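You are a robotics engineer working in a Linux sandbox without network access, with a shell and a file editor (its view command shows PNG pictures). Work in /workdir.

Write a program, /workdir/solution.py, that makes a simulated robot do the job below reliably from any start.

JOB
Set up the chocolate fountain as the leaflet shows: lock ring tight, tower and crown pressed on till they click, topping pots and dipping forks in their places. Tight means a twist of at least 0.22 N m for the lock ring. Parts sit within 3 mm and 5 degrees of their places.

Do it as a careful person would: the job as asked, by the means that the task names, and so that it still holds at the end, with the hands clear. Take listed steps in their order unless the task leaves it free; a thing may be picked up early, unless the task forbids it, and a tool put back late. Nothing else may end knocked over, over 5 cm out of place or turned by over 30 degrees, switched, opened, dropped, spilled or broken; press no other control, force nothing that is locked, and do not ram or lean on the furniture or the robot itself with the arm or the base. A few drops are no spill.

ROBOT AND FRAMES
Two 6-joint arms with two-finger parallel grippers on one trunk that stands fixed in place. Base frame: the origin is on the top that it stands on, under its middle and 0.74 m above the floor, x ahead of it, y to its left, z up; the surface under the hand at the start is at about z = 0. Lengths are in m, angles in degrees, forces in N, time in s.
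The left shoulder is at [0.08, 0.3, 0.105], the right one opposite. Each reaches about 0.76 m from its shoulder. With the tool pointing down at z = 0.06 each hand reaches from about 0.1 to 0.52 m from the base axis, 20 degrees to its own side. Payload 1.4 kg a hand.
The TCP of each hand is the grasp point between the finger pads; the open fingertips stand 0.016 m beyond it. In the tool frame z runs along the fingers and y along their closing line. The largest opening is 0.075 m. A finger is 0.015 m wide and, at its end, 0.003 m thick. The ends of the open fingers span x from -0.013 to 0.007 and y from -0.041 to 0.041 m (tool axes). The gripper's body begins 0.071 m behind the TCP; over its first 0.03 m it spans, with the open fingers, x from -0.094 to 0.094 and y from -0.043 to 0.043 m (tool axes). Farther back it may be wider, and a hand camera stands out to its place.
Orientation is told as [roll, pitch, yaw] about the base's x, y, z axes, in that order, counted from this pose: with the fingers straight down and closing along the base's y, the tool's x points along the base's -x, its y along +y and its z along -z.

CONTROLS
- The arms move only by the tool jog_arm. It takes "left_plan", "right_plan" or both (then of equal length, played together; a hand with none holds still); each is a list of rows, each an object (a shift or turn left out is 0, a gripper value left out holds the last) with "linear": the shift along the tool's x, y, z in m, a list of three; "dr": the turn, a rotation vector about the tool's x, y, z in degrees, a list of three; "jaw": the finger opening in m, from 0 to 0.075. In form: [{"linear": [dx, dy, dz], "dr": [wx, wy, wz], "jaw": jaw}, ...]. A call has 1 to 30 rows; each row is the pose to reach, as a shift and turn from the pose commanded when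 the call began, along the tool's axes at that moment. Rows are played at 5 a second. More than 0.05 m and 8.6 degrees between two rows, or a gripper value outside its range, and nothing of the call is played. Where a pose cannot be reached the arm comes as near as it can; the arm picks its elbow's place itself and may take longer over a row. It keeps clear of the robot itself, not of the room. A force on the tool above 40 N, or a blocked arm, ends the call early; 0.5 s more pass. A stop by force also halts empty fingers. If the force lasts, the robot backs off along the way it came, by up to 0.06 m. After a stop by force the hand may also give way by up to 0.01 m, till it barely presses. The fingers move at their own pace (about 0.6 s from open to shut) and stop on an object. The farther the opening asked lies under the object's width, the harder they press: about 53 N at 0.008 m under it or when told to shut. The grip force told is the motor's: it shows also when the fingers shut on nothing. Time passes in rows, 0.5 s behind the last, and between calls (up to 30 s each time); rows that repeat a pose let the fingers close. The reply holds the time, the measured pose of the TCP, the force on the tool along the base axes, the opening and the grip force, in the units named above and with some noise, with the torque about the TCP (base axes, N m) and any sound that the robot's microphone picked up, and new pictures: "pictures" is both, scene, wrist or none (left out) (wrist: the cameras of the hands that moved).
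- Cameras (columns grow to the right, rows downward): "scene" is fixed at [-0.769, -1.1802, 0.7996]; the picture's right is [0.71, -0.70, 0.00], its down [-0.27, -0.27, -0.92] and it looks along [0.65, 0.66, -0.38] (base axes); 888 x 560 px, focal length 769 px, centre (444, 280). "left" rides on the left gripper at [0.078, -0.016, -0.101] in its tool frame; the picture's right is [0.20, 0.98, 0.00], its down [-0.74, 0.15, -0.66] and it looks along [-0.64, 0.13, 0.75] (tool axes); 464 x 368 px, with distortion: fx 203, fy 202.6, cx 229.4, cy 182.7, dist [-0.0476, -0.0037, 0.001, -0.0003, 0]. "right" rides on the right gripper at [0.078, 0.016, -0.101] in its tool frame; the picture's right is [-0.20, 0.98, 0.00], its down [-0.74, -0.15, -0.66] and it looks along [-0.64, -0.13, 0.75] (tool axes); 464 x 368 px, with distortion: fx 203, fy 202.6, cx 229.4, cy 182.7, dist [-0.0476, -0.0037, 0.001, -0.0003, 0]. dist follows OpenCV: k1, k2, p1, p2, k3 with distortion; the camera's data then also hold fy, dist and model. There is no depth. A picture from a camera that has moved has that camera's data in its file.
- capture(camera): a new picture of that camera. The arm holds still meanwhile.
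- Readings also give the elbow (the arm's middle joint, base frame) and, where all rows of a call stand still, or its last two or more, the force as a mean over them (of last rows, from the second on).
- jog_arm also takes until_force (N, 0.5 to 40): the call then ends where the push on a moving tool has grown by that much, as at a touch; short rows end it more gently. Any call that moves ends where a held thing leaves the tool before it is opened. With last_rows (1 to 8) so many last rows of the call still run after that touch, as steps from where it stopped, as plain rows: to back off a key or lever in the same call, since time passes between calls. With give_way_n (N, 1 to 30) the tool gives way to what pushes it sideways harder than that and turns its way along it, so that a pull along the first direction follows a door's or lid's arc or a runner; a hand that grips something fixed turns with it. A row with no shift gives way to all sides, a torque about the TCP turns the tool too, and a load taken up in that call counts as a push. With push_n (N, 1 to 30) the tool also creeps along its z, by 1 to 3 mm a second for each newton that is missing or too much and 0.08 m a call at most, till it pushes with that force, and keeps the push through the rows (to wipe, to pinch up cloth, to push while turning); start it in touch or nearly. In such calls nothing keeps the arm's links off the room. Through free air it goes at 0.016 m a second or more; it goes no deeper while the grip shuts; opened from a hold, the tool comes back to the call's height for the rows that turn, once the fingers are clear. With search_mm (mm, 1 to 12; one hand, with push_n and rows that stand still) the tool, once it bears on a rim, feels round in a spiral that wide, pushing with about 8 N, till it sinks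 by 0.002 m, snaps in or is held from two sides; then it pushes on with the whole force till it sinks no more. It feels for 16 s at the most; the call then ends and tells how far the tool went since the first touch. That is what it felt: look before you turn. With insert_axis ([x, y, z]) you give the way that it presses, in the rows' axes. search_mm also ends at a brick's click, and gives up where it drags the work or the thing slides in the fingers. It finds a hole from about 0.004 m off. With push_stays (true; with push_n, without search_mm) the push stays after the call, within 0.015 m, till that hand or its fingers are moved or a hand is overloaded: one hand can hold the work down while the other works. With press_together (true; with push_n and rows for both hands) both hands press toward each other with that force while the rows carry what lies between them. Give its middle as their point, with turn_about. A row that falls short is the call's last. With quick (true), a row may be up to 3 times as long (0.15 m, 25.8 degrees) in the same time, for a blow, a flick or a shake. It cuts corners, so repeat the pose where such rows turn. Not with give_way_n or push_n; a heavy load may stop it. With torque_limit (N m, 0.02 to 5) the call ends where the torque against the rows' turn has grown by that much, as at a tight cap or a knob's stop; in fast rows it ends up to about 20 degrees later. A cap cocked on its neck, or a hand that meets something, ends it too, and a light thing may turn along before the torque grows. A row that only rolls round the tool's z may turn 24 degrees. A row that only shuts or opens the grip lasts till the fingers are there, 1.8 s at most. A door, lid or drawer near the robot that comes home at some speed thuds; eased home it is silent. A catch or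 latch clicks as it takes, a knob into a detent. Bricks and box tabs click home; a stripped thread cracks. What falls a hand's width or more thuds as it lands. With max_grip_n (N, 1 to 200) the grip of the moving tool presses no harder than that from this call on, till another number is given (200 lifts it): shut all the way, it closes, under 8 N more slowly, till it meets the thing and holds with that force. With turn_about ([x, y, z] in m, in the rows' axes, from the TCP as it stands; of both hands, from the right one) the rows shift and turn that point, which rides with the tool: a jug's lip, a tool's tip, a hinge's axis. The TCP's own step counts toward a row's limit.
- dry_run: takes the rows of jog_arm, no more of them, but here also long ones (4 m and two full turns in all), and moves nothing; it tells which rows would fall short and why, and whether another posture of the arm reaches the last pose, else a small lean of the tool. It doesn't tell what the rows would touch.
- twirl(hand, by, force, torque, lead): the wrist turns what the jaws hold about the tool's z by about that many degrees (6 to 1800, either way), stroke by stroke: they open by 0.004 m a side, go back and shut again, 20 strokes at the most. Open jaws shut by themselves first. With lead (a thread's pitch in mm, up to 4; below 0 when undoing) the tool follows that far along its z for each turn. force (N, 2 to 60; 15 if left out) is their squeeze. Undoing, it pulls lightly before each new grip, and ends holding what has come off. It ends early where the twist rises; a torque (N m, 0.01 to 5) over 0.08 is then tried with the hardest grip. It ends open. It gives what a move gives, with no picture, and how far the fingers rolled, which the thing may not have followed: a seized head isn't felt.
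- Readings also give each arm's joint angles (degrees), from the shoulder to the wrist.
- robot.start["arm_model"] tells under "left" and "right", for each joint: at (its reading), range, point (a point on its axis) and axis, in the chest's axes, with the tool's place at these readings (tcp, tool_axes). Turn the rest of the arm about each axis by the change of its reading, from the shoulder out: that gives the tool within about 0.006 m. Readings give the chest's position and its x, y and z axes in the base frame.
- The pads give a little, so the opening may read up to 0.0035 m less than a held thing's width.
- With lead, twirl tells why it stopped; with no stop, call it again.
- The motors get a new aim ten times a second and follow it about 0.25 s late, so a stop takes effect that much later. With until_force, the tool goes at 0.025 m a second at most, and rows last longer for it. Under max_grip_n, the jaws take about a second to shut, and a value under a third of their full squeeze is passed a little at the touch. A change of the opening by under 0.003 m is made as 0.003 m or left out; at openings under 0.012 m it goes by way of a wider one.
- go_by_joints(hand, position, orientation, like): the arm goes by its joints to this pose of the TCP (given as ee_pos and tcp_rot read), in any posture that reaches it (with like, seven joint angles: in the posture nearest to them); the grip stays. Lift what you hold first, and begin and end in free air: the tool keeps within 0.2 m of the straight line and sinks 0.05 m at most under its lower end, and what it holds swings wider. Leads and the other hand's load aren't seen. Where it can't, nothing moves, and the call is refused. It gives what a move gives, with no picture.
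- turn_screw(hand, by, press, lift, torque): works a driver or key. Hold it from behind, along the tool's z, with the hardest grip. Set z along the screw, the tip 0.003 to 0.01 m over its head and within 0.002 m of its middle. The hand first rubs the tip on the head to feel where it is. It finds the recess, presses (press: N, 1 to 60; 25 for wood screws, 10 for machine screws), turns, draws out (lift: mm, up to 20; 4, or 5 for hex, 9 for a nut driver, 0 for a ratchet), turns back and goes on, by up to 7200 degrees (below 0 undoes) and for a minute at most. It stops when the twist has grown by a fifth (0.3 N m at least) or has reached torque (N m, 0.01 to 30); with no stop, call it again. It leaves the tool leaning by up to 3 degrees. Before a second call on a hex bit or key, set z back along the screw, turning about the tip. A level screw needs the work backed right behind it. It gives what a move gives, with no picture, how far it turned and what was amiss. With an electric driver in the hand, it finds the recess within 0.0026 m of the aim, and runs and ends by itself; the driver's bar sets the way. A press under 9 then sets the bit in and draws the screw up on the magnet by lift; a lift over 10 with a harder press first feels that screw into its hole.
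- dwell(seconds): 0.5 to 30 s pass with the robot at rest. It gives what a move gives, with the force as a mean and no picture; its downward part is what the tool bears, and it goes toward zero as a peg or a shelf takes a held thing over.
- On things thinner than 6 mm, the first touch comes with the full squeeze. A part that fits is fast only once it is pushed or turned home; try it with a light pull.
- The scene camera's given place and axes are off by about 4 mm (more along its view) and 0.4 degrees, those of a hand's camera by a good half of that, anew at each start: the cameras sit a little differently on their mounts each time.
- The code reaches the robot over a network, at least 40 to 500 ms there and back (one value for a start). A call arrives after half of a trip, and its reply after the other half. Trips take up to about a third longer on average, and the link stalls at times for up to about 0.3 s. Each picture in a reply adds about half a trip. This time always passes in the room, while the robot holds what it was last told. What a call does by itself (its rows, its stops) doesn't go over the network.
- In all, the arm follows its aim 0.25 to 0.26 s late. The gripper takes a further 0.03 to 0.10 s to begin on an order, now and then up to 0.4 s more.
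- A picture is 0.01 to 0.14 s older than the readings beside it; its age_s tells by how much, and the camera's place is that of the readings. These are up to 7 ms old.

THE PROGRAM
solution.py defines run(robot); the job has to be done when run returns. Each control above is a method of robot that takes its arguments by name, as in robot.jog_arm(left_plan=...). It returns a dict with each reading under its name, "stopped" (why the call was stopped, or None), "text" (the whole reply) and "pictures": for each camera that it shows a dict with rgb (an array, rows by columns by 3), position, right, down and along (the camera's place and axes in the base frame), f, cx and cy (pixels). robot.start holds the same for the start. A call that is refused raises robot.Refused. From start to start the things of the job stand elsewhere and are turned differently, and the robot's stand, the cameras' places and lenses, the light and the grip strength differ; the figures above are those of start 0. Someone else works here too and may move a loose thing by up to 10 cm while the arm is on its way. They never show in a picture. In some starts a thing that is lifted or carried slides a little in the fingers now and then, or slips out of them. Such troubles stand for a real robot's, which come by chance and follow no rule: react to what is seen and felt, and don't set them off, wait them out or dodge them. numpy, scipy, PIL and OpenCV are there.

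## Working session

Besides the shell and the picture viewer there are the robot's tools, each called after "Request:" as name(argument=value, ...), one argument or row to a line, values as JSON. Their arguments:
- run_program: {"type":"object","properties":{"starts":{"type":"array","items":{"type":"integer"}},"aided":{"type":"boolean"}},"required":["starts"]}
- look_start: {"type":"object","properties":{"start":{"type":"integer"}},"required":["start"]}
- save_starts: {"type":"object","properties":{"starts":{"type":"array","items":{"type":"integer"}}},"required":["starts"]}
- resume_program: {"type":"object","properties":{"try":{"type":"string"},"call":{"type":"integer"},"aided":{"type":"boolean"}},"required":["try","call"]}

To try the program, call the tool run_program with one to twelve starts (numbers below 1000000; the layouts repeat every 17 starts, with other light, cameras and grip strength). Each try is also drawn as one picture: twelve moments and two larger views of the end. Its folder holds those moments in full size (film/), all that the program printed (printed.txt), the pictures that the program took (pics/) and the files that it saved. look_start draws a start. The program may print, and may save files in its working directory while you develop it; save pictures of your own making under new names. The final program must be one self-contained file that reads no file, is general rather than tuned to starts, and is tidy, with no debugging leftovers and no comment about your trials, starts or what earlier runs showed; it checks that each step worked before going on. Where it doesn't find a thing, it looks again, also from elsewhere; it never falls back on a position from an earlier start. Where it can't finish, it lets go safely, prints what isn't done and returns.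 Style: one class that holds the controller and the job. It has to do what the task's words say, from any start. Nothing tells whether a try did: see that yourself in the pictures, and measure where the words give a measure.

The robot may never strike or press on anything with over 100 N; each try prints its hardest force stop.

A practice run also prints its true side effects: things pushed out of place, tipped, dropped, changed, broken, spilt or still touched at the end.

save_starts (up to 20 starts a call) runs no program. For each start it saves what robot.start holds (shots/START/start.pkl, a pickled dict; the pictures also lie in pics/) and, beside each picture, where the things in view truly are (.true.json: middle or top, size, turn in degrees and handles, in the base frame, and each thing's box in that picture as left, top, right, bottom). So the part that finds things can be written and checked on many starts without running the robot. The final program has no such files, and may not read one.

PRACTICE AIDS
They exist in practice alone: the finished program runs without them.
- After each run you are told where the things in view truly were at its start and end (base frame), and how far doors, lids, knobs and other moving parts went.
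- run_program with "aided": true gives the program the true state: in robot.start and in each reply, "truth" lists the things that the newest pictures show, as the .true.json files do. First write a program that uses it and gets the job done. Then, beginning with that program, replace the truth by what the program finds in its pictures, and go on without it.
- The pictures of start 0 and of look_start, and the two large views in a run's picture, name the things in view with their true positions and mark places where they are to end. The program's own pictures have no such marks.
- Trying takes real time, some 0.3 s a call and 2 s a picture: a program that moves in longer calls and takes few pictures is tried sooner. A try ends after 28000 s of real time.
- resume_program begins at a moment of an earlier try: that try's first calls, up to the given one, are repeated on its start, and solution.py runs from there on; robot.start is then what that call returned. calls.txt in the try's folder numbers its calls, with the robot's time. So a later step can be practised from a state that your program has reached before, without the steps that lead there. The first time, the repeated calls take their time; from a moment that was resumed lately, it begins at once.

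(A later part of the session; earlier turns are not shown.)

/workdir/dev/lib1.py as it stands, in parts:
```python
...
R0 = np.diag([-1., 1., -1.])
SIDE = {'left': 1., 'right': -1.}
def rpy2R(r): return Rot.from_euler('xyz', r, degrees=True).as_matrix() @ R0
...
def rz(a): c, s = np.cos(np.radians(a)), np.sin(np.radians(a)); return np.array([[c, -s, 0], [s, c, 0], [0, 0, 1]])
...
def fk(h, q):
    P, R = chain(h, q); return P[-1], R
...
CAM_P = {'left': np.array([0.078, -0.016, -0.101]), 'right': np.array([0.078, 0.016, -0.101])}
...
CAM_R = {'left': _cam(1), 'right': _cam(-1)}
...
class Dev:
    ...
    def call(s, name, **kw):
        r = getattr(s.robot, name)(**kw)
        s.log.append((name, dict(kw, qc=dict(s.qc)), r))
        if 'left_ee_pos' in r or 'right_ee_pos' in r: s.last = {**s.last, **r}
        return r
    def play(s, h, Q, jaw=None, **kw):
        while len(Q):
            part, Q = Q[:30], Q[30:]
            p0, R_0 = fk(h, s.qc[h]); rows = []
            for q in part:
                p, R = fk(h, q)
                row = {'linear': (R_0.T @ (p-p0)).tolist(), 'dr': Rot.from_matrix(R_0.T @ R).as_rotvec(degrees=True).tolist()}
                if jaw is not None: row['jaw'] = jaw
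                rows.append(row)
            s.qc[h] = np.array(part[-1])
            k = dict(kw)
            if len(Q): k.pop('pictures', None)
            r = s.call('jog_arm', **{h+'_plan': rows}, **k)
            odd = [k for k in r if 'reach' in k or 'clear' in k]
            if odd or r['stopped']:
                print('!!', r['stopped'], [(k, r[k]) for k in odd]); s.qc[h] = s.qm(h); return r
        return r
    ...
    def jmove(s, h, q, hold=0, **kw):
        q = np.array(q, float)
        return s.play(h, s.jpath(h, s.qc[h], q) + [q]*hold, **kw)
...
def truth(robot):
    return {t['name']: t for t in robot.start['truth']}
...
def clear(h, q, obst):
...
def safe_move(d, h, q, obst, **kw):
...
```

View /workdir/v/a.png

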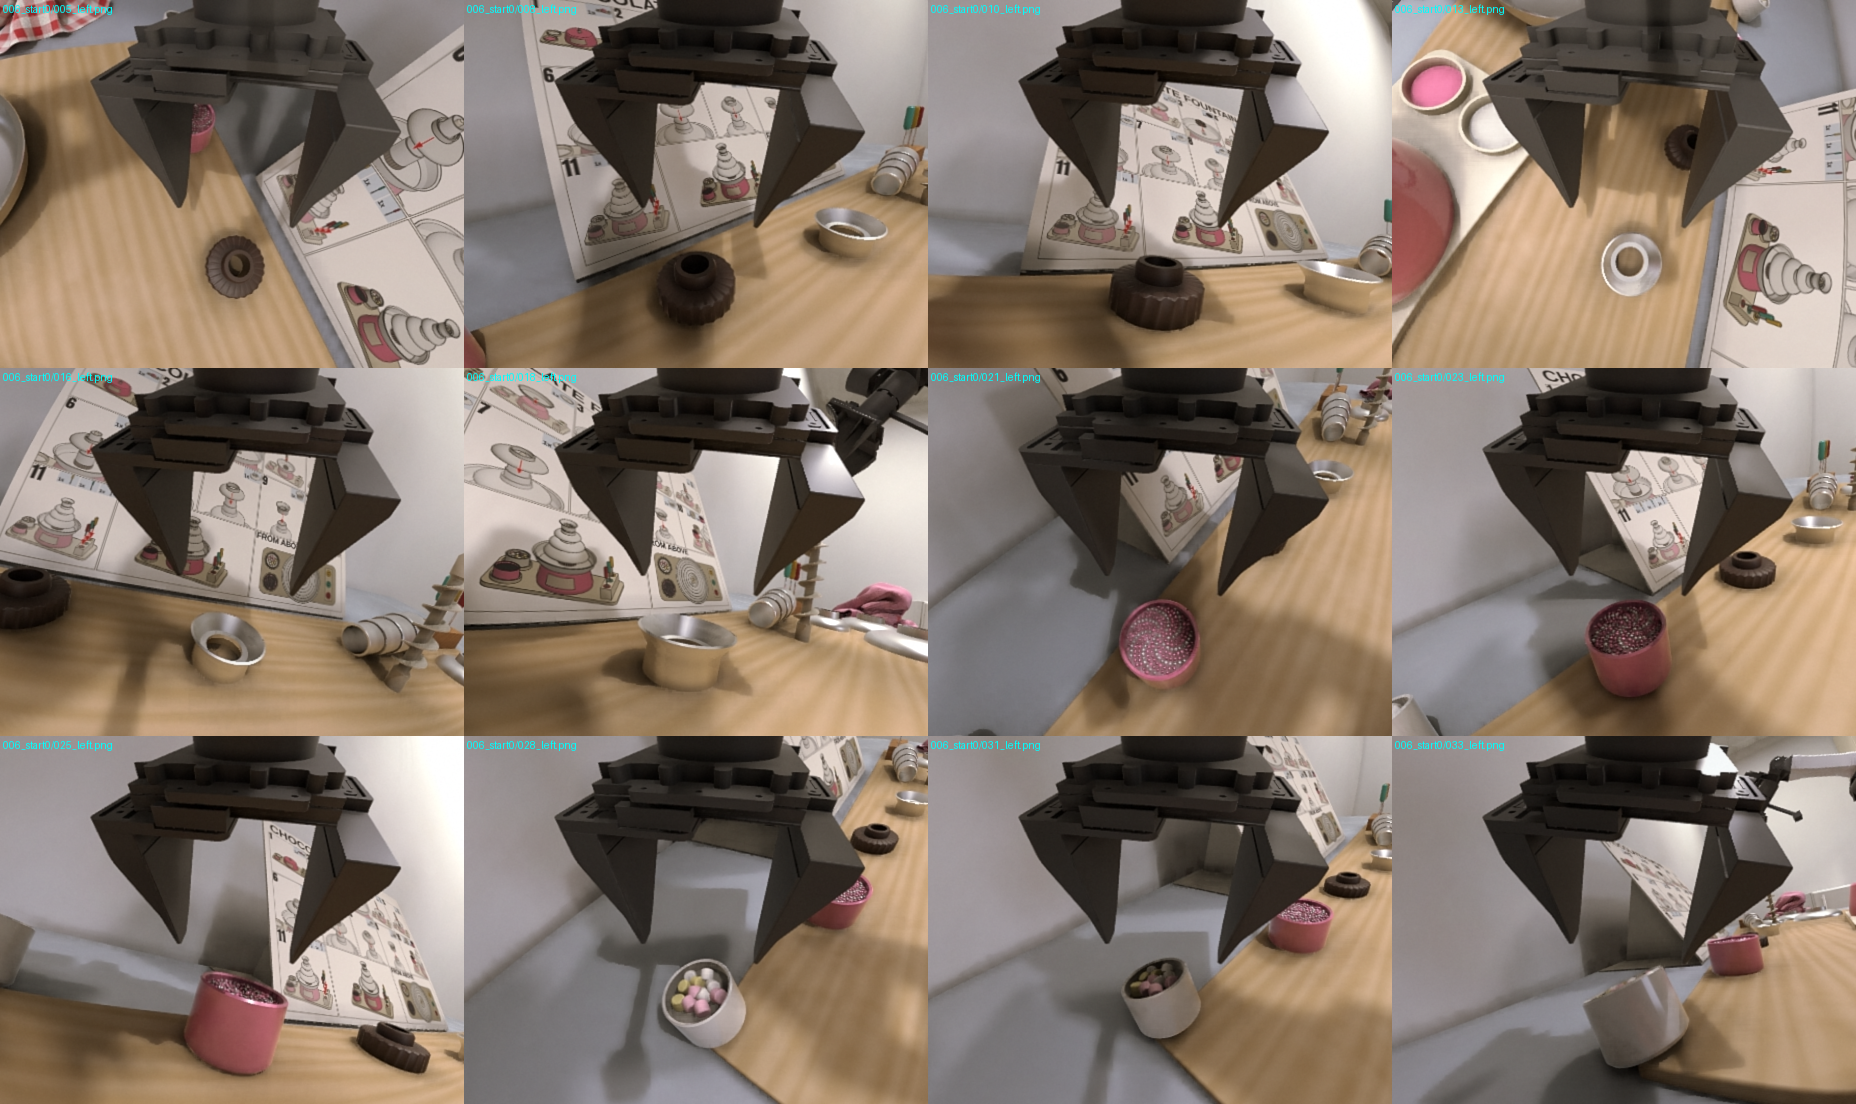

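View /workdir/v/b.png

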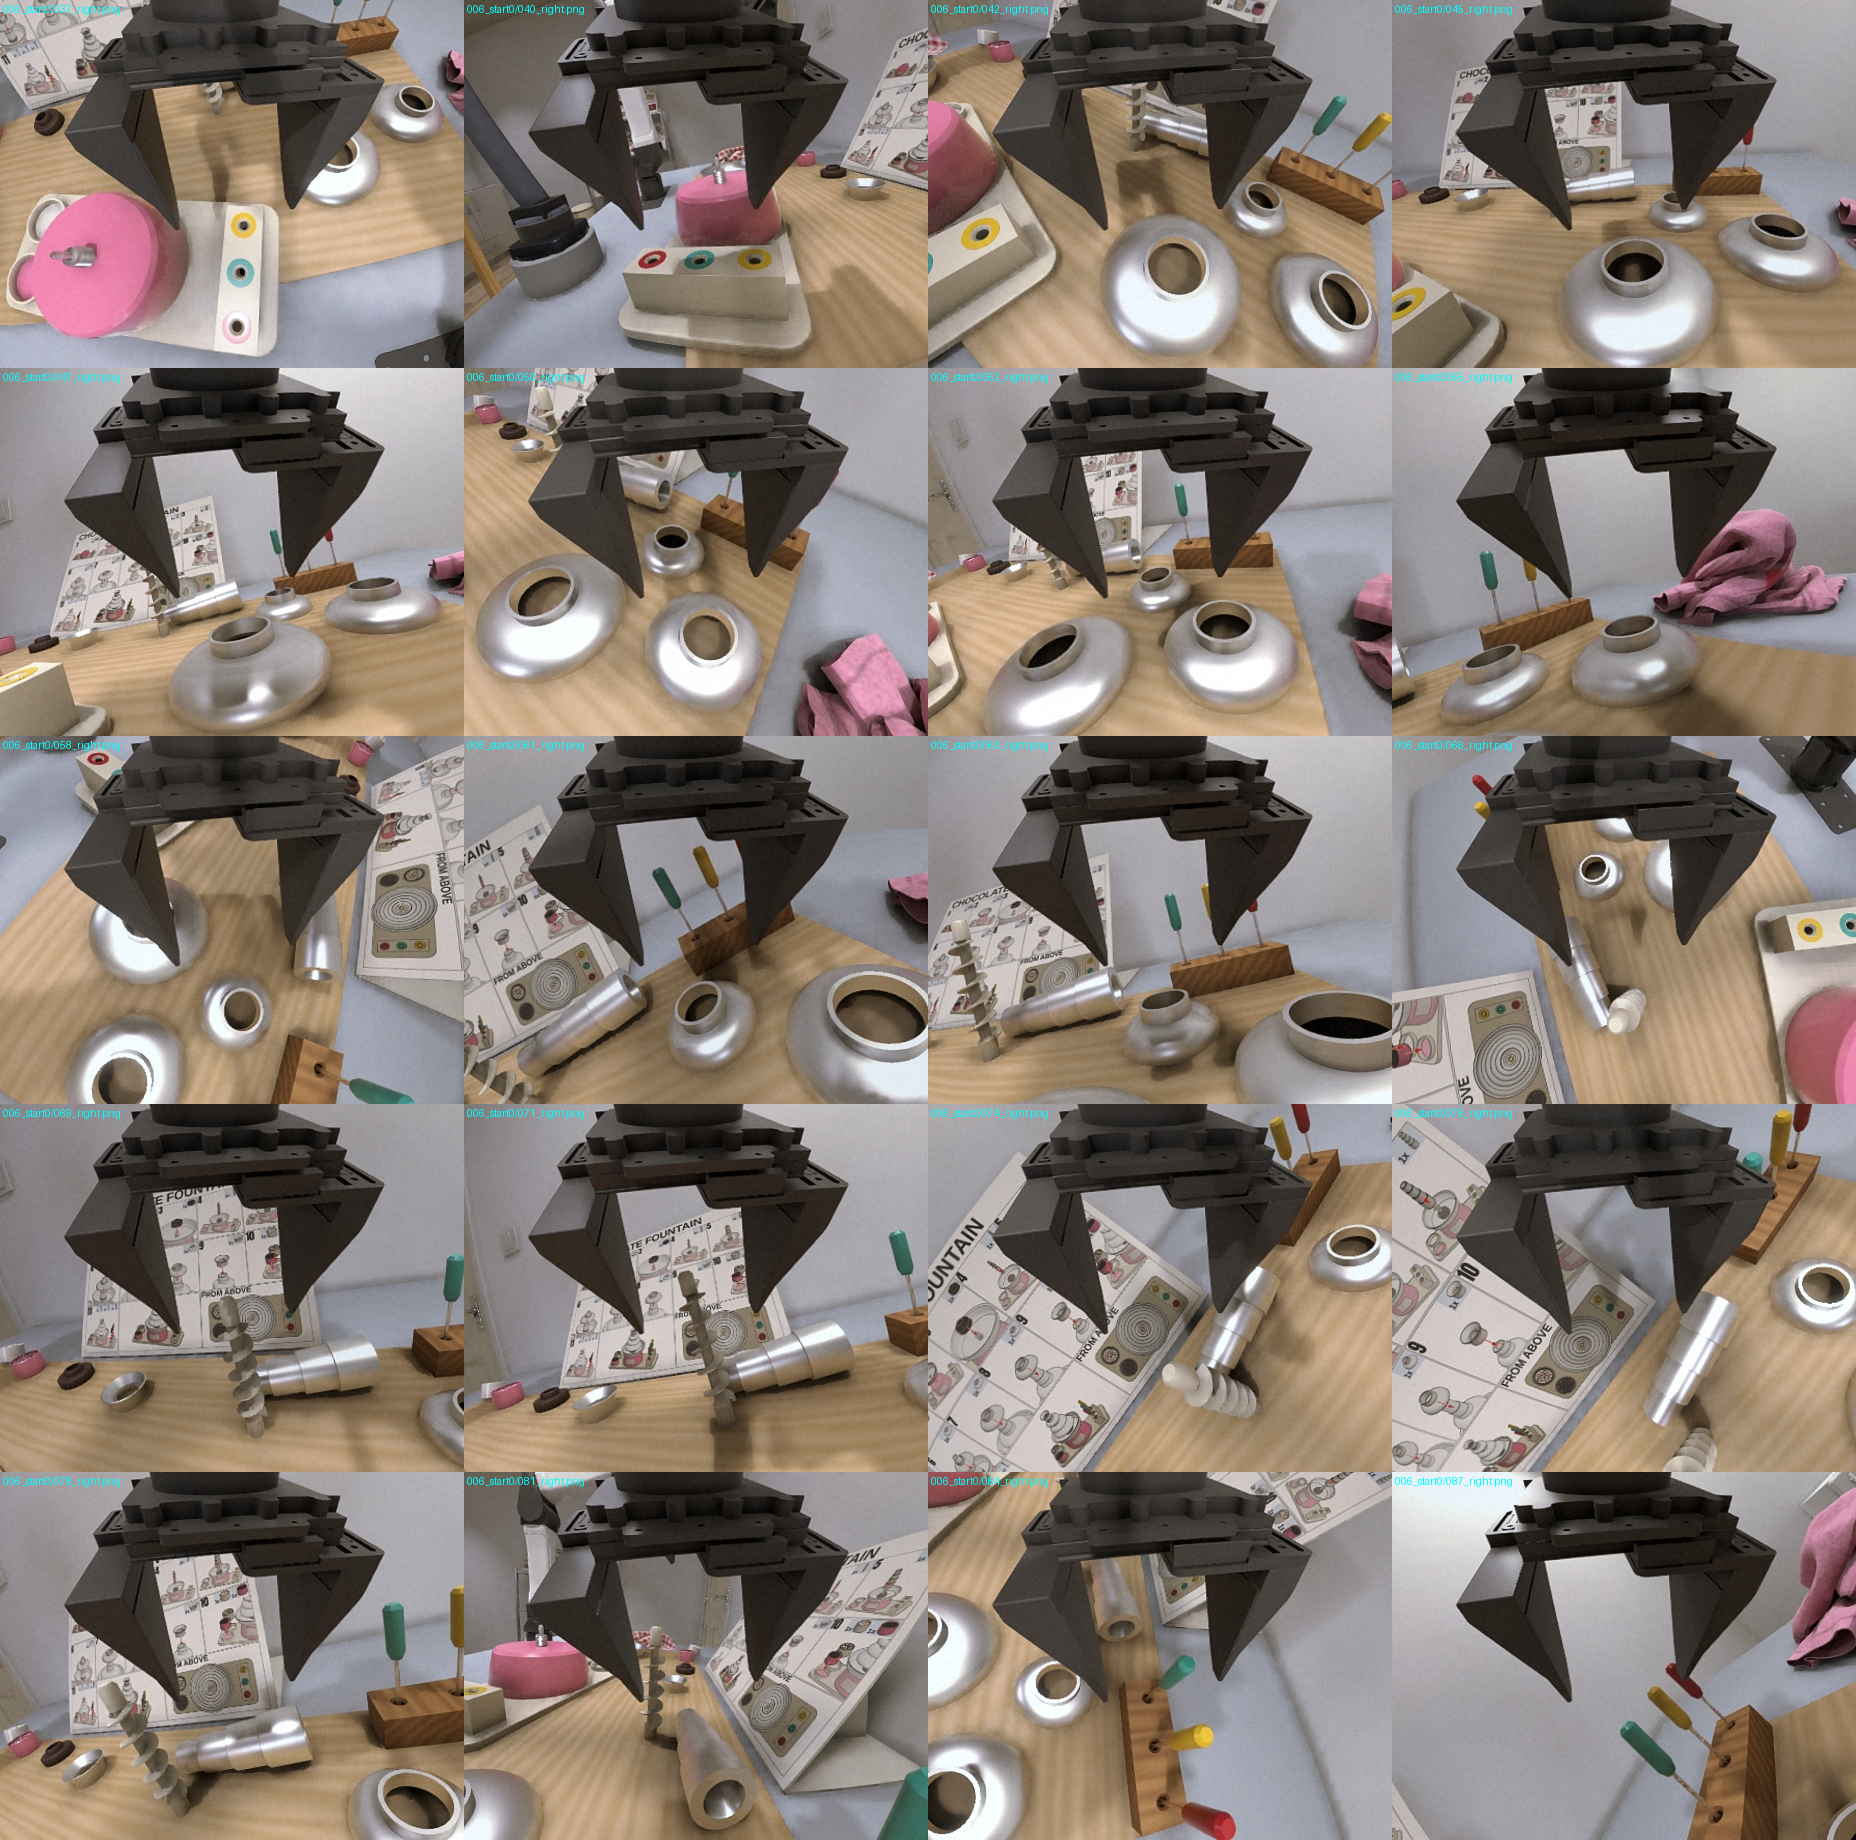

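```bash
cd /workdir; cat > dev/vis0.py <<'EOF'
import cv2, pickle, sys, numpy as np
from lib1 import *
from scipy.optimize import least_squares
def load(run):
    V = {}
    last = None
    for i, (n, kw, r) in enumerate(pickle.load(open(f'/workdir/runs/{run}/log.pkl', 'rb'))):
        if 'left_ee_pos' in r: last = r
        for c, p in r.get('pictures', {}).items():
            if c != 'scene': V[(i, c)] = View(p, c, last)
    return V
class View:
    def __init__(s, p, hand, r):
        s.hand = hand; s.rgb = p['rgb']; s.pic = p; s.read = r
        s.R0 = Rot.from_matrix(np.column_stack([p['right'], p['down'], p['along']])).as_matrix(); s.p0 = np.array(p['position'])
        s.R, s.p = s.R0.copy(), s.p0.copy()
        s.img = cv2.GaussianBlur(s.rgb.astype(np.float32), (0, 0), 0.7)
    def proj(s, X, R=None, p=None):
        if R is None: R, p = s.R, s.p
        c = (X-p) @ R; z = np.maximum(c[..., 2], 1e-3); x, y = c[..., 0]/z, c[..., 1]/z
        k1, k2, p1, p2, _ = s.pic['dist']; r2 = np.minimum(x*x+y*y, 3.5); d = 1+k1*r2+k2*r2*r2
        return np.stack([s.pic['f']*(x*d+2*p1*x*y+p2*(r2+2*x*x))+s.pic['cx'], s.pic['fy']*(y*d+p1*(r2+2*y*y)+2*p2*x*y)+s.pic['cy']], -1)
    def ray(s, uv):
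        K = np.array([[s.pic['f'], 0, s.pic['cx']], [0, s.pic['fy'], s.pic['cy']], [0, 0, 1]])
        xy = cv2.undistortPointsIter(np.array(uv, float).reshape(-1, 1, 2), K, np.array(s.pic['dist']), None, None, (3, 30, 1e-9)).reshape(-1, 2)
        return np.c_[xy, np.ones(len(xy))] @ s.R.T
def zoom(v, c, half, k=6, pts=(), grid=True):
    c = np.array(c, float); M = np.array([[k, 0, -k*(c[0]-half)], [0, k, -k*(c[1]-half)]], float)
    im = cv2.warpAffine(v.rgb, M, (int(2*half*k),)*2, flags=cv2.INTER_CUBIC)
    if grid:
        st = 10 if half < 60 else 20
        for u in range(int(c[0]-half)//st*st, int(c[0]+half)+st, st):
            x = int(M[0,0]*u+M[0,2]); cv2.line(im, (x, 0), (x, 8), (0,255,255)); cv2.putText(im, str(u), (x+2, 18), 0, .35, (0,255,255))
        for u in range(int(c[1]-half)//st*st, int(c[1]+half)+st, st):
            y = int(M[1,1]*u+M[1,2]); cv2.line(im, (0, y), (8, y), (0,255,255)); cv2.putText(im, str(u), (10, y+4), 0, .35, (0,255,255))
    for P, col in pts:
        for u in P:
            x, y = M @ [*u, 1]
            if abs(x) < 1e4 and abs(y) < 1e4: cv2.circle(im, (int(x*16), int(y*16)), 14, col, -1, cv2.LINE_AA, 4)
    return im
def save(ims, cols=3, out='/workdir/v/a.png'):
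    h = max(i.shape[0] for i in ims); w = max(i.shape[1] for i in ims)
    W = np.zeros((h*((len(ims)+cols-1)//cols), w*cols, 3), np.uint8)
    for k, i in enumerate(ims): W[k//cols*h:k//cols*h+i.shape[0], k%cols*w:k%cols*w+i.shape[1]] = i
    cv2.imwrite(out, W[..., ::-1])
def circ(r, z, c=(0, 0), n=40):
    a = np.linspace(0, 2*np.pi, n, endpoint=False); return np.c_[c[0]+r*np.cos(a), c[1]+r*np.sin(a), np.full(n, z)]
EOF
cat > dev/t1.py <<'EOF'
from vis0 import *
V=load('004_start0'); W=load('006_start0')
for k,v in list(V.items())[:4]:
    p,R=np.array(v.read[v.hand+'_ee_pos']),rpy2R(v.read[v.hand+'_tcp_rot'])
    print(k,R.T@(v.p0-p)*1000,(R.T@v.R0).round(4).T.ravel().tolist())
def m(v):
    Rb=rz(-105); c=np.array([.227,.022,0])
    P=np.vstack([circ(.056,.08),[[0,0,.111]],[[x,y,.016] for x in np.linspace(-.16,.16,17) for y in (-.072,.072)],[[x,y,.016] for y in np.linspace(-.072,.072,9) for x in (-.16,.16)]])
    return [(v.proj(P@Rb.T+c),(0,255,0))]
vs=[V[4,'left'],V[6,'left'],V[8,'left'],V[12,'left'],W[29,'right'],W[31,'right']]
save([zoom(v,(232,184),232,1.5,m(v))[70:630] for v in vs],2)
EOF
cd dev; python3 t1.py
```

```text
(0, 'right') [  78.32   16.06 -100.72] [-0.2045, 0.9789, -0.0005, -0.7375, -0.1545, -0.6574, -0.6436, -0.1341, 0.7535]
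(0, 'left') [  77.83  -15.85 -100.74] [0.2017, 0.9795, -0.0003, -0.7383, 0.1518, -0.6571, -0.6436, 0.1327, 0.7538]
(4, 'left') [  77.42  -16.1  -100.65] [0.2015, 0.9795, -0.0005, -0.7387, 0.1516, -0.6568, -0.6432, 0.1327, 0.7541]
(6, 'left') [  78.42  -15.93 -100.56] [0.2025, 0.9793, -0.0012, -0.739, 0.152, -0.6563, -0.6426, 0.1337, 0.7545]
```

View /workdir/v/a.png

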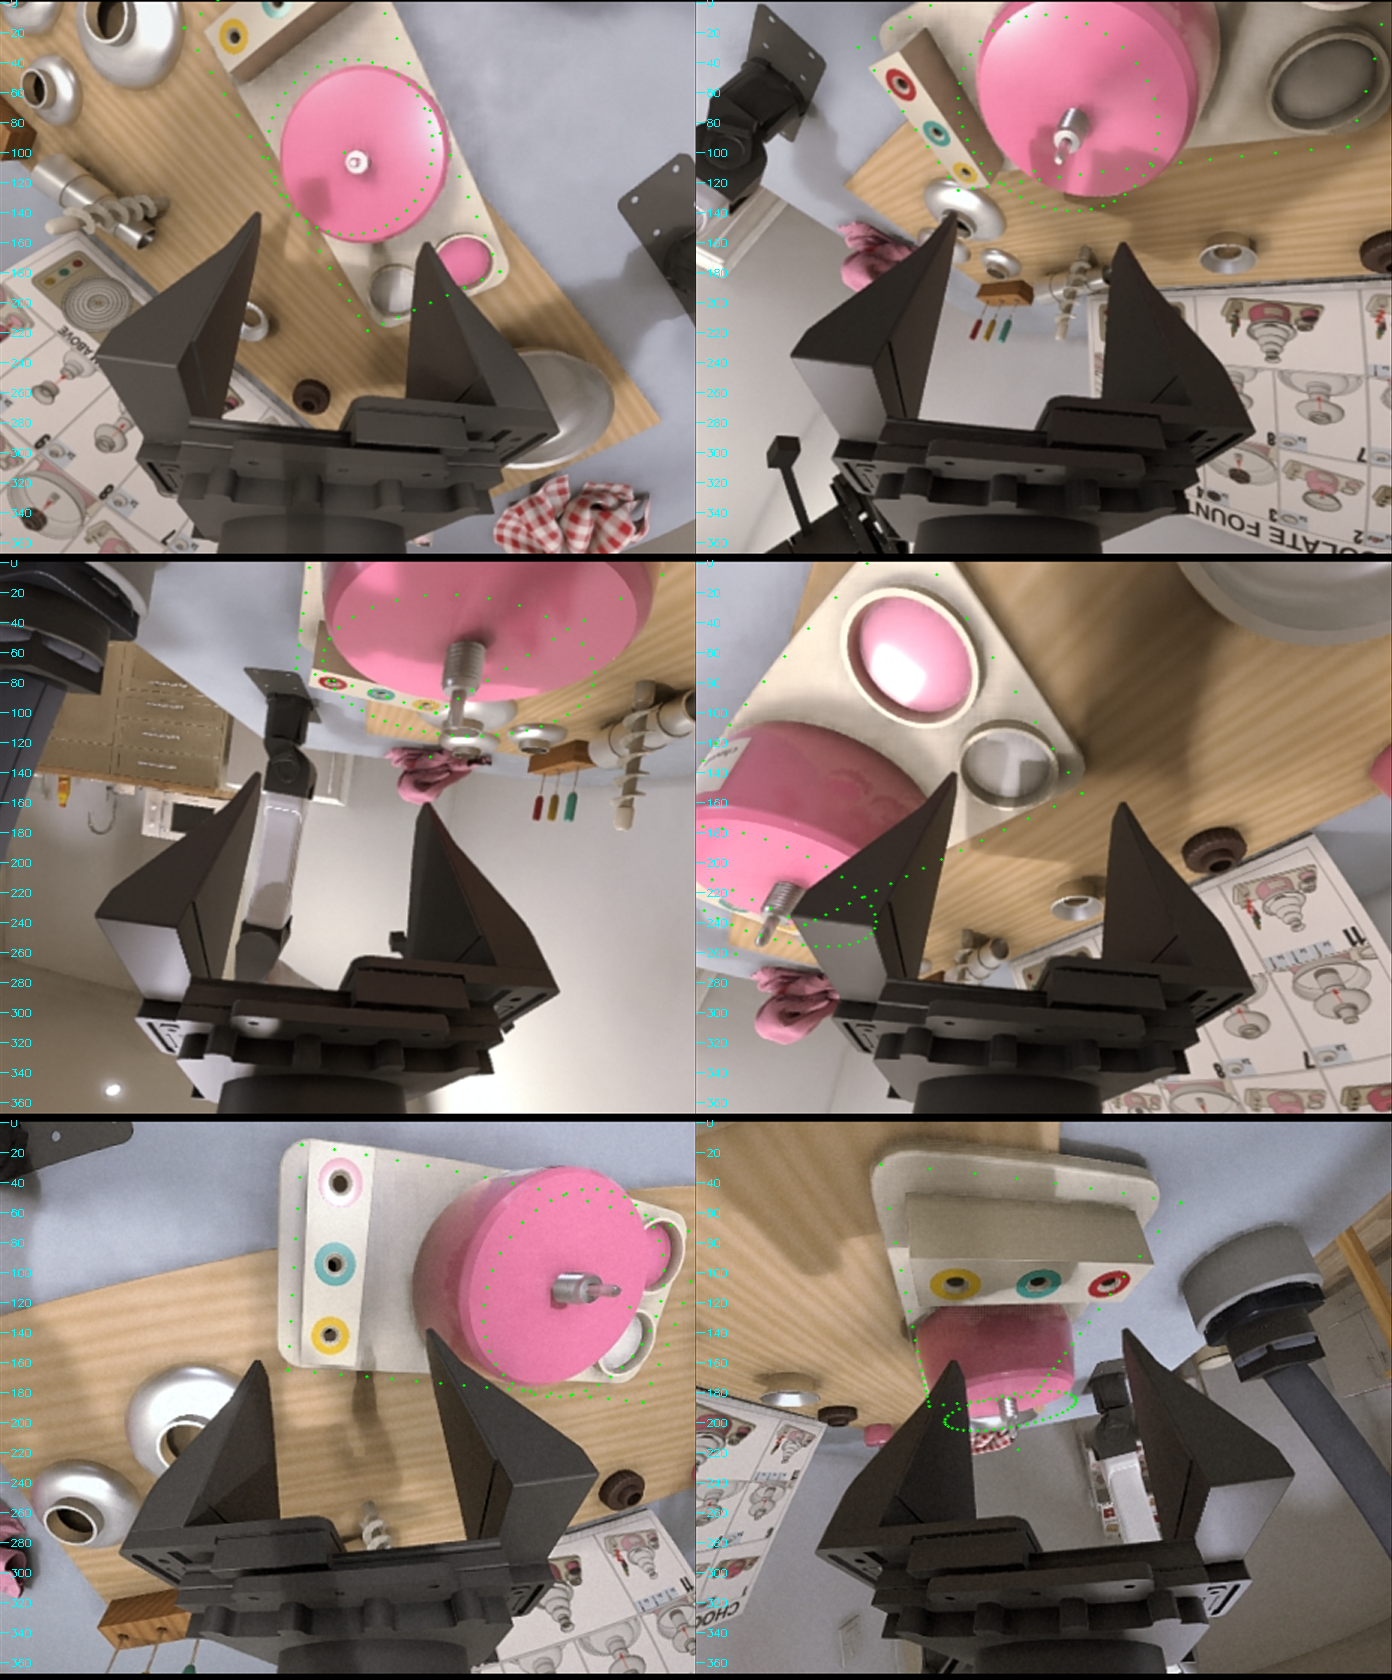

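```bash
cd /workdir/dev; cat > geo0.py <<'EOF'
from vis0 import *
# a body: list of primitives in a local frame
class Lathe:
    def __init__(s, prof, rings, at=(0, 0), sil=True):
        s.prof = np.array(prof, float); s.rings = rings; s.at = np.array([at[0], at[1], 0.]); s.sil = sil
    def sample(s, C, px):
        C = C - s.at; out = []
        for i in s.rings:
            r, z = s.prof[i]; n = int(np.clip(2*np.pi*r/px/4, 12, 70))
            out += [(0, i, a) for a in np.linspace(0, 2*np.pi, n, endpoint=False)]
        if s.sil:
            for i in range(len(s.prof)-1):
                (r0, z0), (r1, z1) = s.prof[i:i+2]
                if z1-z0 < 1e-4: continue
                n = int(np.hypot(r1-r0, z1-z0)/px/3)
                for t in (np.arange(n)+.5)/max(n, 1): out += [(1, i, t), (-1, i, t)]
        return np.array(out).reshape(-1, 3)
    def points(s, S, C):
        C = C - s.at; k, i, t = S[:, 0], S[:, 1].astype(int), S[:, 2]
        a0 = s.prof[i]; a1 = s.prof[np.minimum(i+1, len(s.prof)-1)]; d = a1-a0
        rz_ = np.where(k[:, None] == 0, a0, a0+d*t[:, None])
        slope = d[:, 0]/np.where(np.abs(d[:, 1]) < 1e-9, 1, d[:, 1])
        c = (rz_[:, 0]+slope*(C[2]-rz_[:, 1]))/np.hypot(C[0], C[1])
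        ang = np.where(k == 0, t, np.arctan2(C[1], C[0])+k*np.arccos(np.clip(c, -1, 1)))
        ok = (k == 0) | (np.abs(c) < 0.98); co, si = np.cos(ang), np.sin(ang)
        X = np.c_[rz_[:, 0]*co, rz_[:, 0]*si, rz_[:, 1]]
        T = np.where(k[:, None] == 0, np.c_[-si, co, 0*co], np.c_[slope*co, slope*si, 1+0*co])
        return X+s.at, T, ok
    def hides(s, X, C):
        X = X-s.at; D = C-s.at-X; L = np.linalg.norm(D, axis=1); D = D/L[:, None]; hid = np.zeros(len(X), bool)
        for (r0, z0), (r1, z1) in zip(s.prof, s.prof[1:]):
            if abs(z1-z0) < 1e-6:
                t = (z0-X[:, 2])/np.where(abs(D[:, 2]) < 1e-9, 1e-9, D[:, 2]); r = np.hypot(*(X[:, :2]+t[:, None]*D[:, :2]).T)
                hid |= (t > 5e-4) & (t < L) & (r > min(r0, r1)) & (r < max(r0, r1)); continue
            m = (r1-r0)/(z1-z0); e = r0+m*(X[:, 2]-z0)
            a = D[:, 0]**2+D[:, 1]**2-(m*D[:, 2])**2; b = X[:, 0]*D[:, 0]+X[:, 1]*D[:, 1]-e*m*D[:, 2]; c = X[:, 0]**2+X[:, 1]**2-e*e
            q = b*b-a*c; sq = np.sqrt(np.maximum(q, 0)); a = np.where(abs(a) < 1e-12, 1e-12, a)
            for t in ((-b+sq)/a, (-b-sq)/a):
                z = X[:, 2]+t*D[:, 2]; hid |= (q > 0) & (t > 1.5e-3) & (t < L) & (z > min(z0, z1)) & (z < max(z0, z1))
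        return hid
class Box:
    def __init__(s, c, half, z0, z1, corner=0., vert=True):
        s.lo = np.array([c[0]-half[0], c[1]-half[1], z0]); s.hi = np.array([c[0]+half[0], c[1]+half[1], z1]); s.corner = corner; s.vert = vert
    def edges(s):
        (x0, y0, z0), (x1, y1, z1), c = s.lo, s.hi, s.corner
        E = [((x0+c, y, z1), (x1-c, y, z1)) for y in (y0, y1)] + [((x, y0+c, z1), (x, y1-c, z1)) for x in (x0, x1)]
        if s.vert: E += [((x, y, z0), (x, y, z1)) for x in (x0, x1) for y in (y0, y1)]+[((x0+c, y, z0), (x1-c, y, z0)) for y in (y0, y1)] + [((x, y0+c, z0), (x, y1-c, z0)) for x in (x0, x1)]
        return np.array(E)
    def sample(s, C, px):
        out = []
        for i, (a, b) in enumerate(s.edges()):
            n = int(min(np.linalg.norm(b-a)/px/5, 40)); out += [(2, i, t) for t in (np.arange(n)+.5)/max(n, 1)]
        return np.array(out).reshape(-1, 3)
    def points(s, S, C):
        E = s.edges()[S[:, 1].astype(int)]; T = E[:, 1]-E[:, 0]
        return E[:, 0]+T*S[:, 2:], T/np.linalg.norm(T, axis=1)[:, None], np.ones(len(S), bool)
    def hides(s, X, C):
        D = C-X; D = np.where(abs(D) < 1e-9, 1e-9, D); a, b = (s.lo+3e-4-X)/D, (s.hi-3e-4-X)/D
        t0, t1 = np.minimum(a, b).max(1), np.maximum(a, b).min(1)
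        return (t0 < t1) & (t1 > 0) & (t0 < 1)
def grip_mask(v):
    if not hasattr(v, 'mask'):
        P = np.array([(170,136),(176,140),(170,200),(152,280),(228,286),(234,260),(268,260),(280,160),(290,156),(352,240),(378,288),(345,330),(310,368),(120,368),(85,310),(58,232)])
        if v.hand == 'right': P = np.c_[459-P[:, 0], P[:, 1]]
        m = np.zeros(v.rgb.shape[:2], np.uint8); cv2.fillPoly(m, [P.astype(np.int32)], 1); v.mask = cv2.dilate(m, np.ones((9, 9))) > 0
    return v.mask
def match(v, prims, R, p, w, others=(), thr=2.5):
    """returns per-primitive samples with the matched edge point and normal; R,p = camera pose in the body frame"""
    out = []; m = grip_mask(v)
    for pr in prims:
        px = np.linalg.norm(p-(pr.at if hasattr(pr, 'at') else pr.lo))/203
        S = pr.sample(p, px)
        if not len(S): out.append((S, S[:, :2], S[:, :2])); continue
        X, T, ok = pr.points(S, p)
        for o in list(prims)+list(others): ok &= ~o.hides(X, p)
        u = v.proj(X, R, p); t = v.proj(X+T*1e-4, R, p)-u; t /= np.linalg.norm(t, axis=1)[:, None]+1e-12; n = np.c_[-t[:, 1], t[:, 0]]
        ok &= (u[:, 0] > 3) & (u[:, 0] < 460) & (u[:, 1] > 3) & (u[:, 1] < 364) & (((X-p) @ R)[:, 2] > 0.03)
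        ui = np.clip(u, 0, [463, 367]).astype(int); ok &= ~m[ui[:, 1], ui[:, 0]]
        S, u, n, t = S[ok], u[ok], n[ok], t[ok]
        if not len(S): out.append((S, u, n)); continue
        o = np.arange(-w-1, w+1.01, 0.5); prof = 0
        for k in (-1, 0, 1):
            G = (u[:, None]+o[None, :, None]*n[:, None]+k*t[:, None]).astype(np.float32)
            prof = prof+cv2.remap(v.img, G[..., 0], G[..., 1], cv2.INTER_LINEAR, borderMode=cv2.BORDER_REPLICATE)/3
        g = np.linalg.norm(prof[:, 2:]-prof[:, :-2], axis=2); o = o[1:-1]
        pk = (g[:, 1:-1] >= g[:, 2:]) & (g[:, 1:-1] > g[:, :-2])
        sc = np.where(pk, np.sqrt(g[:, 1:-1])*np.exp(-.5*(o[1:-1]/(w*.6))**2), 0); j = sc.argmax(1)+1; i = np.arange(len(j))
        good = (sc.max(1) > 0) & (g[i, j] > thr)
        d = o[j]+0.25*(g[i, j-1]-g[i, j+1])/np.minimum(g[i, j-1]-2*g[i, j]+g[i, j+1], -1e-6)
        out.append((S[good], (u+n*d[:, None])[good], n[good]))
    return out
def resid(v, prims, M, R, p):
    r = [((v.proj(pr.points(S, p)[0], R, p)-u)*n).sum(1) for pr, (S, u, n) in zip(prims, M) if len(S)]
    return np.concatenate(r) if r else np.zeros(0)
def outline(v, prims, R, p):
    U = []
    for pr in prims:
        S = pr.sample(p, np.linalg.norm(p)/203*.7)
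        if not len(S): continue
        X, T, ok = pr.points(S, p)
        for o in prims: ok &= ~o.hides(X, p)
        U.append(v.proj(X[ok], R, p))
    return np.vstack(U)
def campose(v, x, Rb, pb):
    """camera pose in the body frame; x = rotvec (deg), shift (mm) of the camera in the world"""
    R = Rot.from_rotvec(x[:3], degrees=True).as_matrix() @ v.R0; p = v.p0+x[3:6]/1000
    return Rb.T @ R, Rb.T @ (p-pb)
def shape_fit(views, X0, frames, make, par, fixed=(), ws=(4, 3, 2, 1.5), sig=(5, 15), psig=3.):
    names = [k for k in par if k not in fixed]; X = np.array(X0, float); par = dict(par); n = len(views); p00 = np.array([par[k] for k in names])
    for w in ws:
        prims = make(par); M = [match(v, prims, *campose(v, x, *f), w) for v, x, f in zip(views, X, frames)]
        for it in range(3):
            prims = make(par); r0 = [resid(v, prims, m, *campose(v, x, *f)) for v, m, x, f in zip(views, M, X, frames)]
            off = np.cumsum([0]+[len(r) for r in r0]); J = np.zeros((off[-1], 6*n+len(names)))
            for k, (v, m, x, f) in enumerate(zip(views, M, X, frames)):
                for j in range(6): J[off[k]:off[k+1], 6*k+j] = (resid(v, prims, m, *campose(v, x+np.eye(6)[j]*.01, *f))-r0[k])/.01
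            for j, nm in enumerate(names):
                pr2 = make({**par, nm: par[nm]+.01})
                J[:, 6*n+j] = (np.concatenate([resid(v, pr2, m, *campose(v, x, *f)) for v, m, x, f in zip(views, M, X, frames)])-np.concatenate(r0))/.01
            r = np.concatenate(r0); W = 1/(1+(r/(w*.3))**2)/.5**2
            pw = np.r_[np.tile([1/sig[0]**2]*3+[1/sig[1]**2]*3, n), np.full(len(names), 1/psig**2)]
            cur = np.r_[(X-(X0 if sig[0] < 1 else 0)).ravel(), np.array([par[k] for k in names])-p00]
            H = J.T @ (J*W[:, None])+np.diag(pw); d = -np.linalg.solve(H, J.T @ (W*r)+pw*cur)
            X += d[:6*n].reshape(n, 6)
            for j, nm in enumerate(names): par[nm] += d[6*n+j]
    sd = np.sqrt(np.diag(np.linalg.inv(H)))[6*n:]
    print('mad', np.median(abs(r)).round(2), len(r), ' '.join(f'{k}={par[k]:.2f}({s:.2f})' for k, s in zip(names, sd)))
    return X, par
def mm(L): return np.array(L, float)/1000
def make_base(P):
    g = type('g', (), P)
    out = [Lathe(mm([(g.hr0, g.tz), (g.hr1, g.hz1), (g.hr2, g.hz), (g.sr, g.hz), (g.sr, g.sz), (g.pr, g.sz), (g.pr, g.pz), (.8, 111), (0, 111)]), [0, 1, 2, 3, 4])]
    for y in (-g.sy, g.sy): out.append(Lathe(mm([(g.so, g.tz), (g.so, g.sh), (g.si, g.sh), (g.si, g.sb), (0, g.sb)]), [0, 1, 2, 3], mm((g.sx, y))))
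    for y in (-g.fy, 0, g.fy): out.append(Lathe(mm([(g.fo, g.bz+.4), (g.fi, g.bz+.4)]), [0, 1], mm((g.fx, y)), False))
    out.append(Box(mm((g.fx, 0)), mm((g.bw, g.bl)), g.tz/1000, g.bz/1000))
    out.append(Box((0, 0), mm((160, 72)), .008, g.tz/1000, .02, False))
    return out
EOF
cat > t1.py <<'EOF'
from geo0 import *
V=load('004_start0'); W=load('006_start0')
clicks=[(V[4,'left'],dict(tip=(236.7,106.7),y=(156,24.7),ps=(308.7,175.3),ws=(261,195))),
(V[6,'left'],dict(tip=(242.7,108.7),r=(137.3,56.7),t=(160,88.7),y=(178.7,114.7),ws=(418.7,53.3))),
(V[8,'left'],dict(tip=(304,112),r=(222,82),t=(254,89.3),y=(284,96.7))),
(V[12,'left'],dict(tip=(42.7,256.7),ps=(144,64.7),ws=(208,136.7))),
(W[29,'right'],dict(tip=(412.7,114),r=(226.7,42),t=(223.3,96),y=(220,143.3),ws=(417,151))),
(W[31,'right'],dict(y=(172.7,108),t=(228,108),r=(275.3,110)))]
F=(rz(-105),np.array([.227,.022,0]))
def pts(a): return dict(tip=(0,0,111),y=(a[0],a[1],a[2]),t=(a[0],0,a[2]),r=(a[0],-a[1],a[2]),ws=(a[3],a[4],a[5]),ps=(a[3],-a[4],a[5]))
def f(z):
    P=pts(z[:6]); r=[]
    for k,(v,c) in enumerate(clicks):
        x=z[6+6*k:12+6*k]; R,p=campose(v,x,*F)
        for n,u in c.items(): r+=list(v.proj(mm(P[n]),R,p)-u)
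        r+=list(x/[4,4,4,8,8,8])
    return np.array(r)
s=least_squares(f,np.r_[125,40,55,-120,33,25,np.zeros(36)]); print(s.x[:6],s.cost); X=s.x[6:].reshape(-1,6); print(X)
a=s.x
par=dict(hr0=66,tz=18,hr1=58,hz1=74,hr2=55,hz=78,sr=7,sz=95,pr=2.8,pz=108,sy=a[4],sx=a[3],so=28,sh=a[5],si=25,sb=18.5,fy=a[1],fx=a[0],fo=11,fi=5.5,bz=a[2],bw=16,bl=60)
views=[c[0] for c in clicks]
X,par=shape_fit(views,X,[F]*6,make_base,par,ws=(6,6,4,4,3,3,2,2,1.5))
print(X); pickle.dump((X,par),open('base0.pkl','wb'))
save([zoom(v,(232,184),232,1.9,[(outline(v,make_base(par),*campose(v,x,*F)),(0,160,0))],False)[90:560] for v,x in zip(views,X)],2)
EOF
python3 t1.py
```

```text
[ 126.61   40.7    51.88 -126.02   37.24   13.63] 7.59261780872003
[[ -2.55  -1.47  -0.02  -4.27   0.17   3.98]
 [ -2.35  -3.35  -0.45 -11.65  -5.23  -1.45]
 [ -2.39  -3.47  -0.37  -9.07  -5.52   3.65]
 [ -0.89  -1.72  -2.12  -2.15   2.51   3.99]
 [ -0.47  -0.64  -1.77   1.45   8.05   0.93]
 [  1.17   0.19   0.62  -3.06   2.08   1.12]]
mad 0.25 2028 hr0=67.72(0.10) tz=15.07(0.95) hr1=57.08(0.06) hz1=76.04(0.95) hr2=57.09(0.06) hz=76.03(0.95) sr=7.06(0.06) sz=94.34(0.95) pr=3.00(0.07) pz=108.12(1.93) sy=35.35(0.07) sx=-125.68(0.11) so=27.02(0.11) sh=13.66(3.00) si=26.81(0.05) sb=22.53(0.96) fy=40.34(0.07) fx=126.58(0.10) fo=11.53(0.04) fi=3.72(0.07) bz=51.24(0.95) bw=17.03(0.05) bl=58.62(0.08)
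[[ -1.98  -3.68  -0.27 -12.83  -1.07   3.43]
 [ -2.65  -3.12  -0.29 -10.34  -4.16  -1.44]
 [ -3.05  -3.4   -0.44  -7.69  -5.13   1.54]
 [ -2.29  -2.64  -0.92  -6.43   3.16  -1.4 ]
 [  2.01  -1.62  -2.03  -1.12   0.12  -3.57]
 [  2.09   0.19  -0.82  -6.38  -0.25  -0.68]]
```

View /workdir/v/a.png

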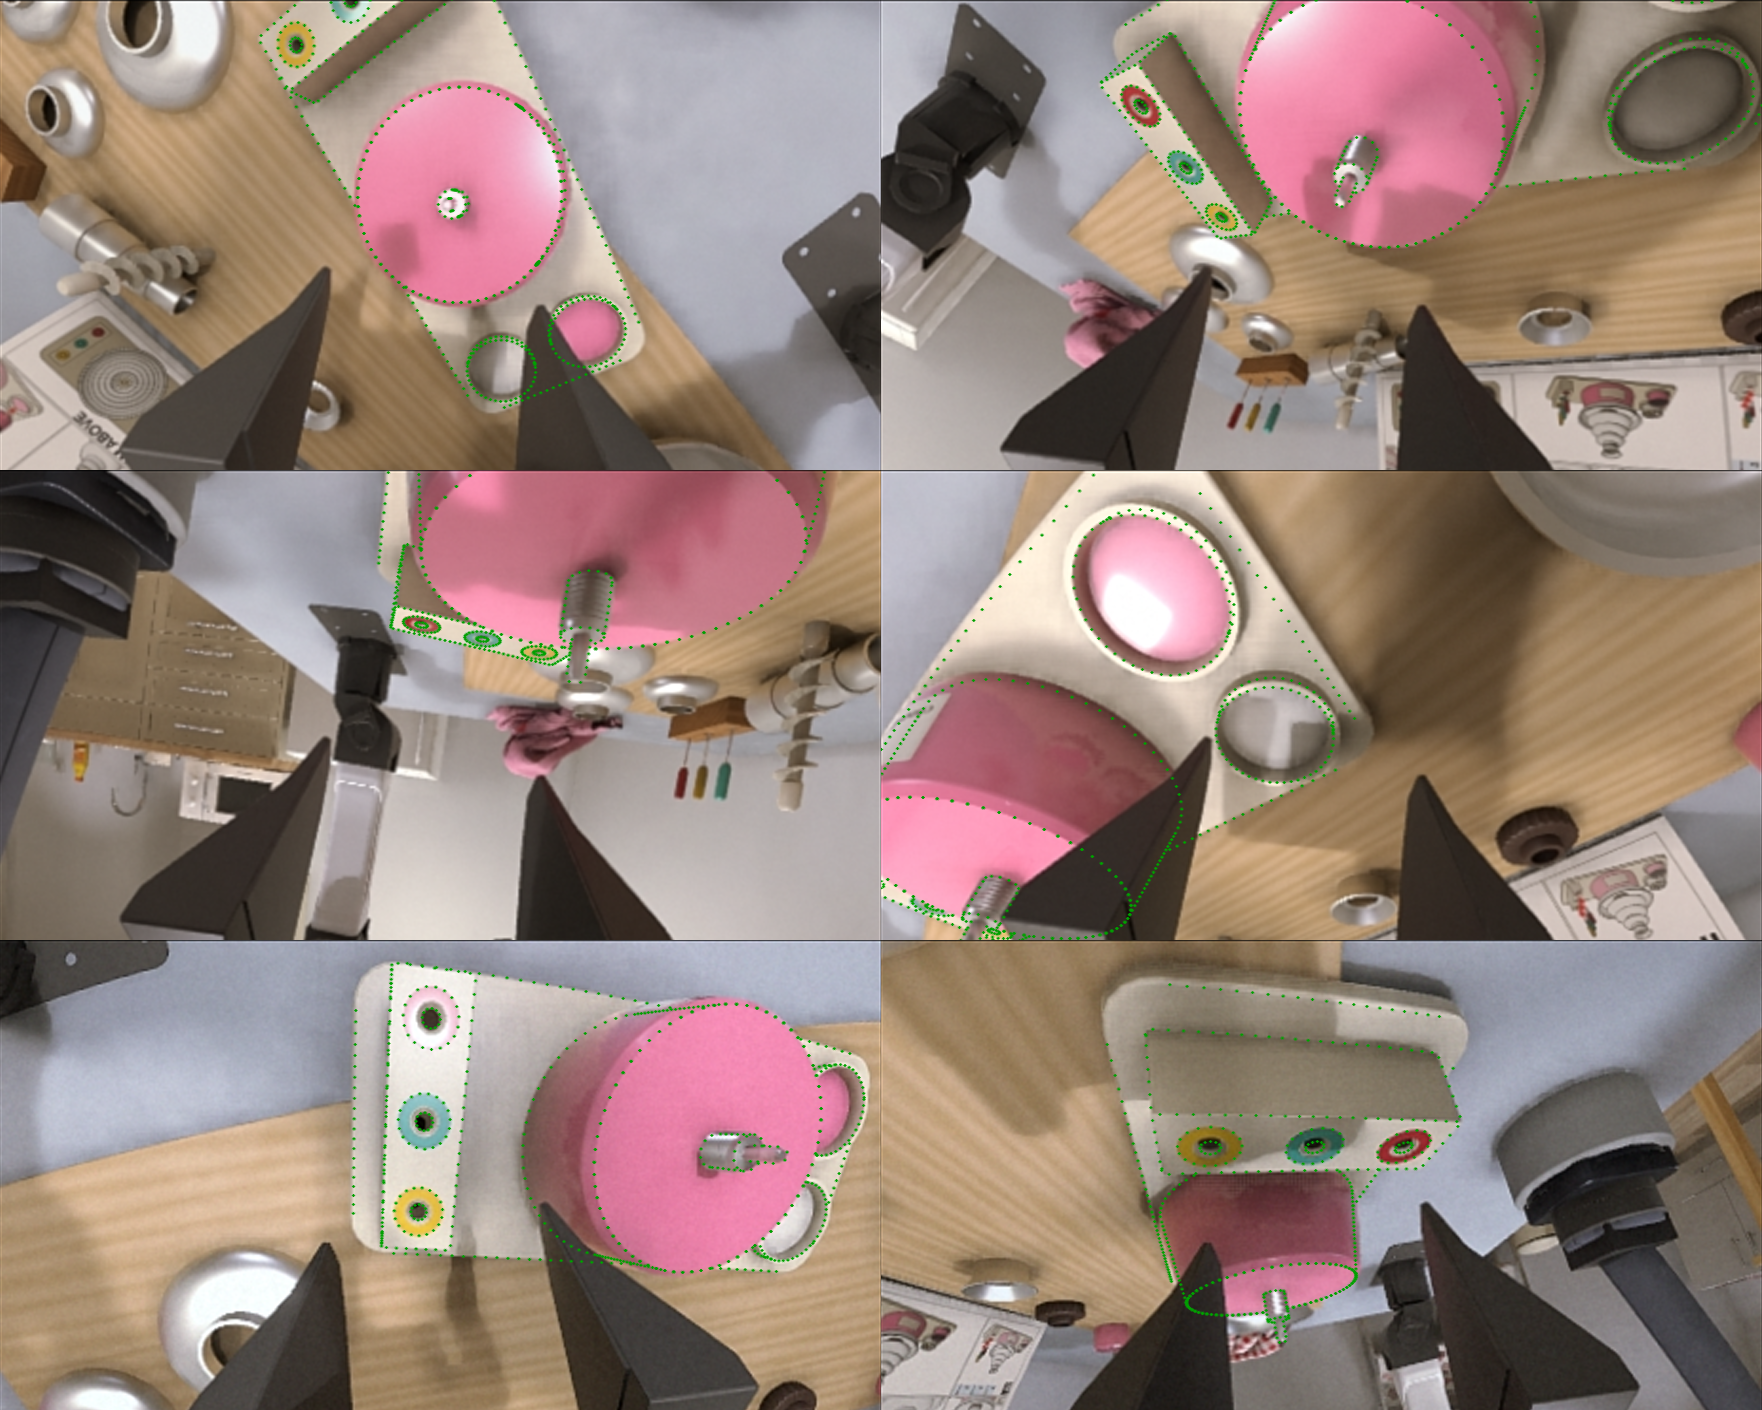

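```bash
cd /workdir; cat dev/lib1.py > solution.py; cat >> solution.py <<'EOF'
def run(robot):
    d = Dev(robot); T = truth(robot); rng = np.random.default_rng(1)
    obst = [(t['centre'][0], t['centre'][1], max(t['size'][:2])/2 if 'base' not in n else 0.07, t['foot_top_z'][1]) for n, t in T.items() if 'size' in t and 'board' not in n and 'holder' not in n]
    B = np.array(T['fountain base']['centre']); a = rz(T['fountain base']['yaw'])[:, 0]
    obst += [(*(B+a*.126)[:2], .07, .06), (*(B-a*.126)[:2], .07, .04), (*T['fountain tower']['centre'][:2], .07, .06)]
    for h in SIDE: d.jmove(h, [-10, 0, 70, 70, 90, 0])
    for h in SIDE:
        Q = []
        while len(Q) < 22:
            q = rng.uniform([10,-15,50,20,45,-110],[70,45,125,85,135,110]); p, R = fk(h, q)
            if R[2,2] > -0.55 or clear(h, q, obst) < 0.025 or p[1]*SIDE[h] < -0.12: continue
            c = (B+[0,0,.0]-(p+R@CAM_P[h])) @ (R@CAM_R[h])
            if not (0.13 < c[2] < 0.26 and abs(c[0]/c[2]) < 0.35 and -0.55 < c[1]/c[2] < -0.3): continue
            Q.append(q)
        while Q:
            q = Q.pop(int(np.argmin([np.abs(q-d.qc[h]).sum() for q in Q])))
            if safe_move(d, h, q, obst) is None: continue
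            d.call('capture', camera=h)
            if len(Q) % 7 == 0:
                for sg in (1, -1):
                    d.jmove(h, q+sg*np.array([2,-2,-2,2,2,3])); d.jmove(h, q); d.call('capture', camera=h)
        safe_move(d, h, np.array([-10, 0, 70, 70, 90, 0.]), obst)
    d.save()
EOF
```

```text
(no output)
```

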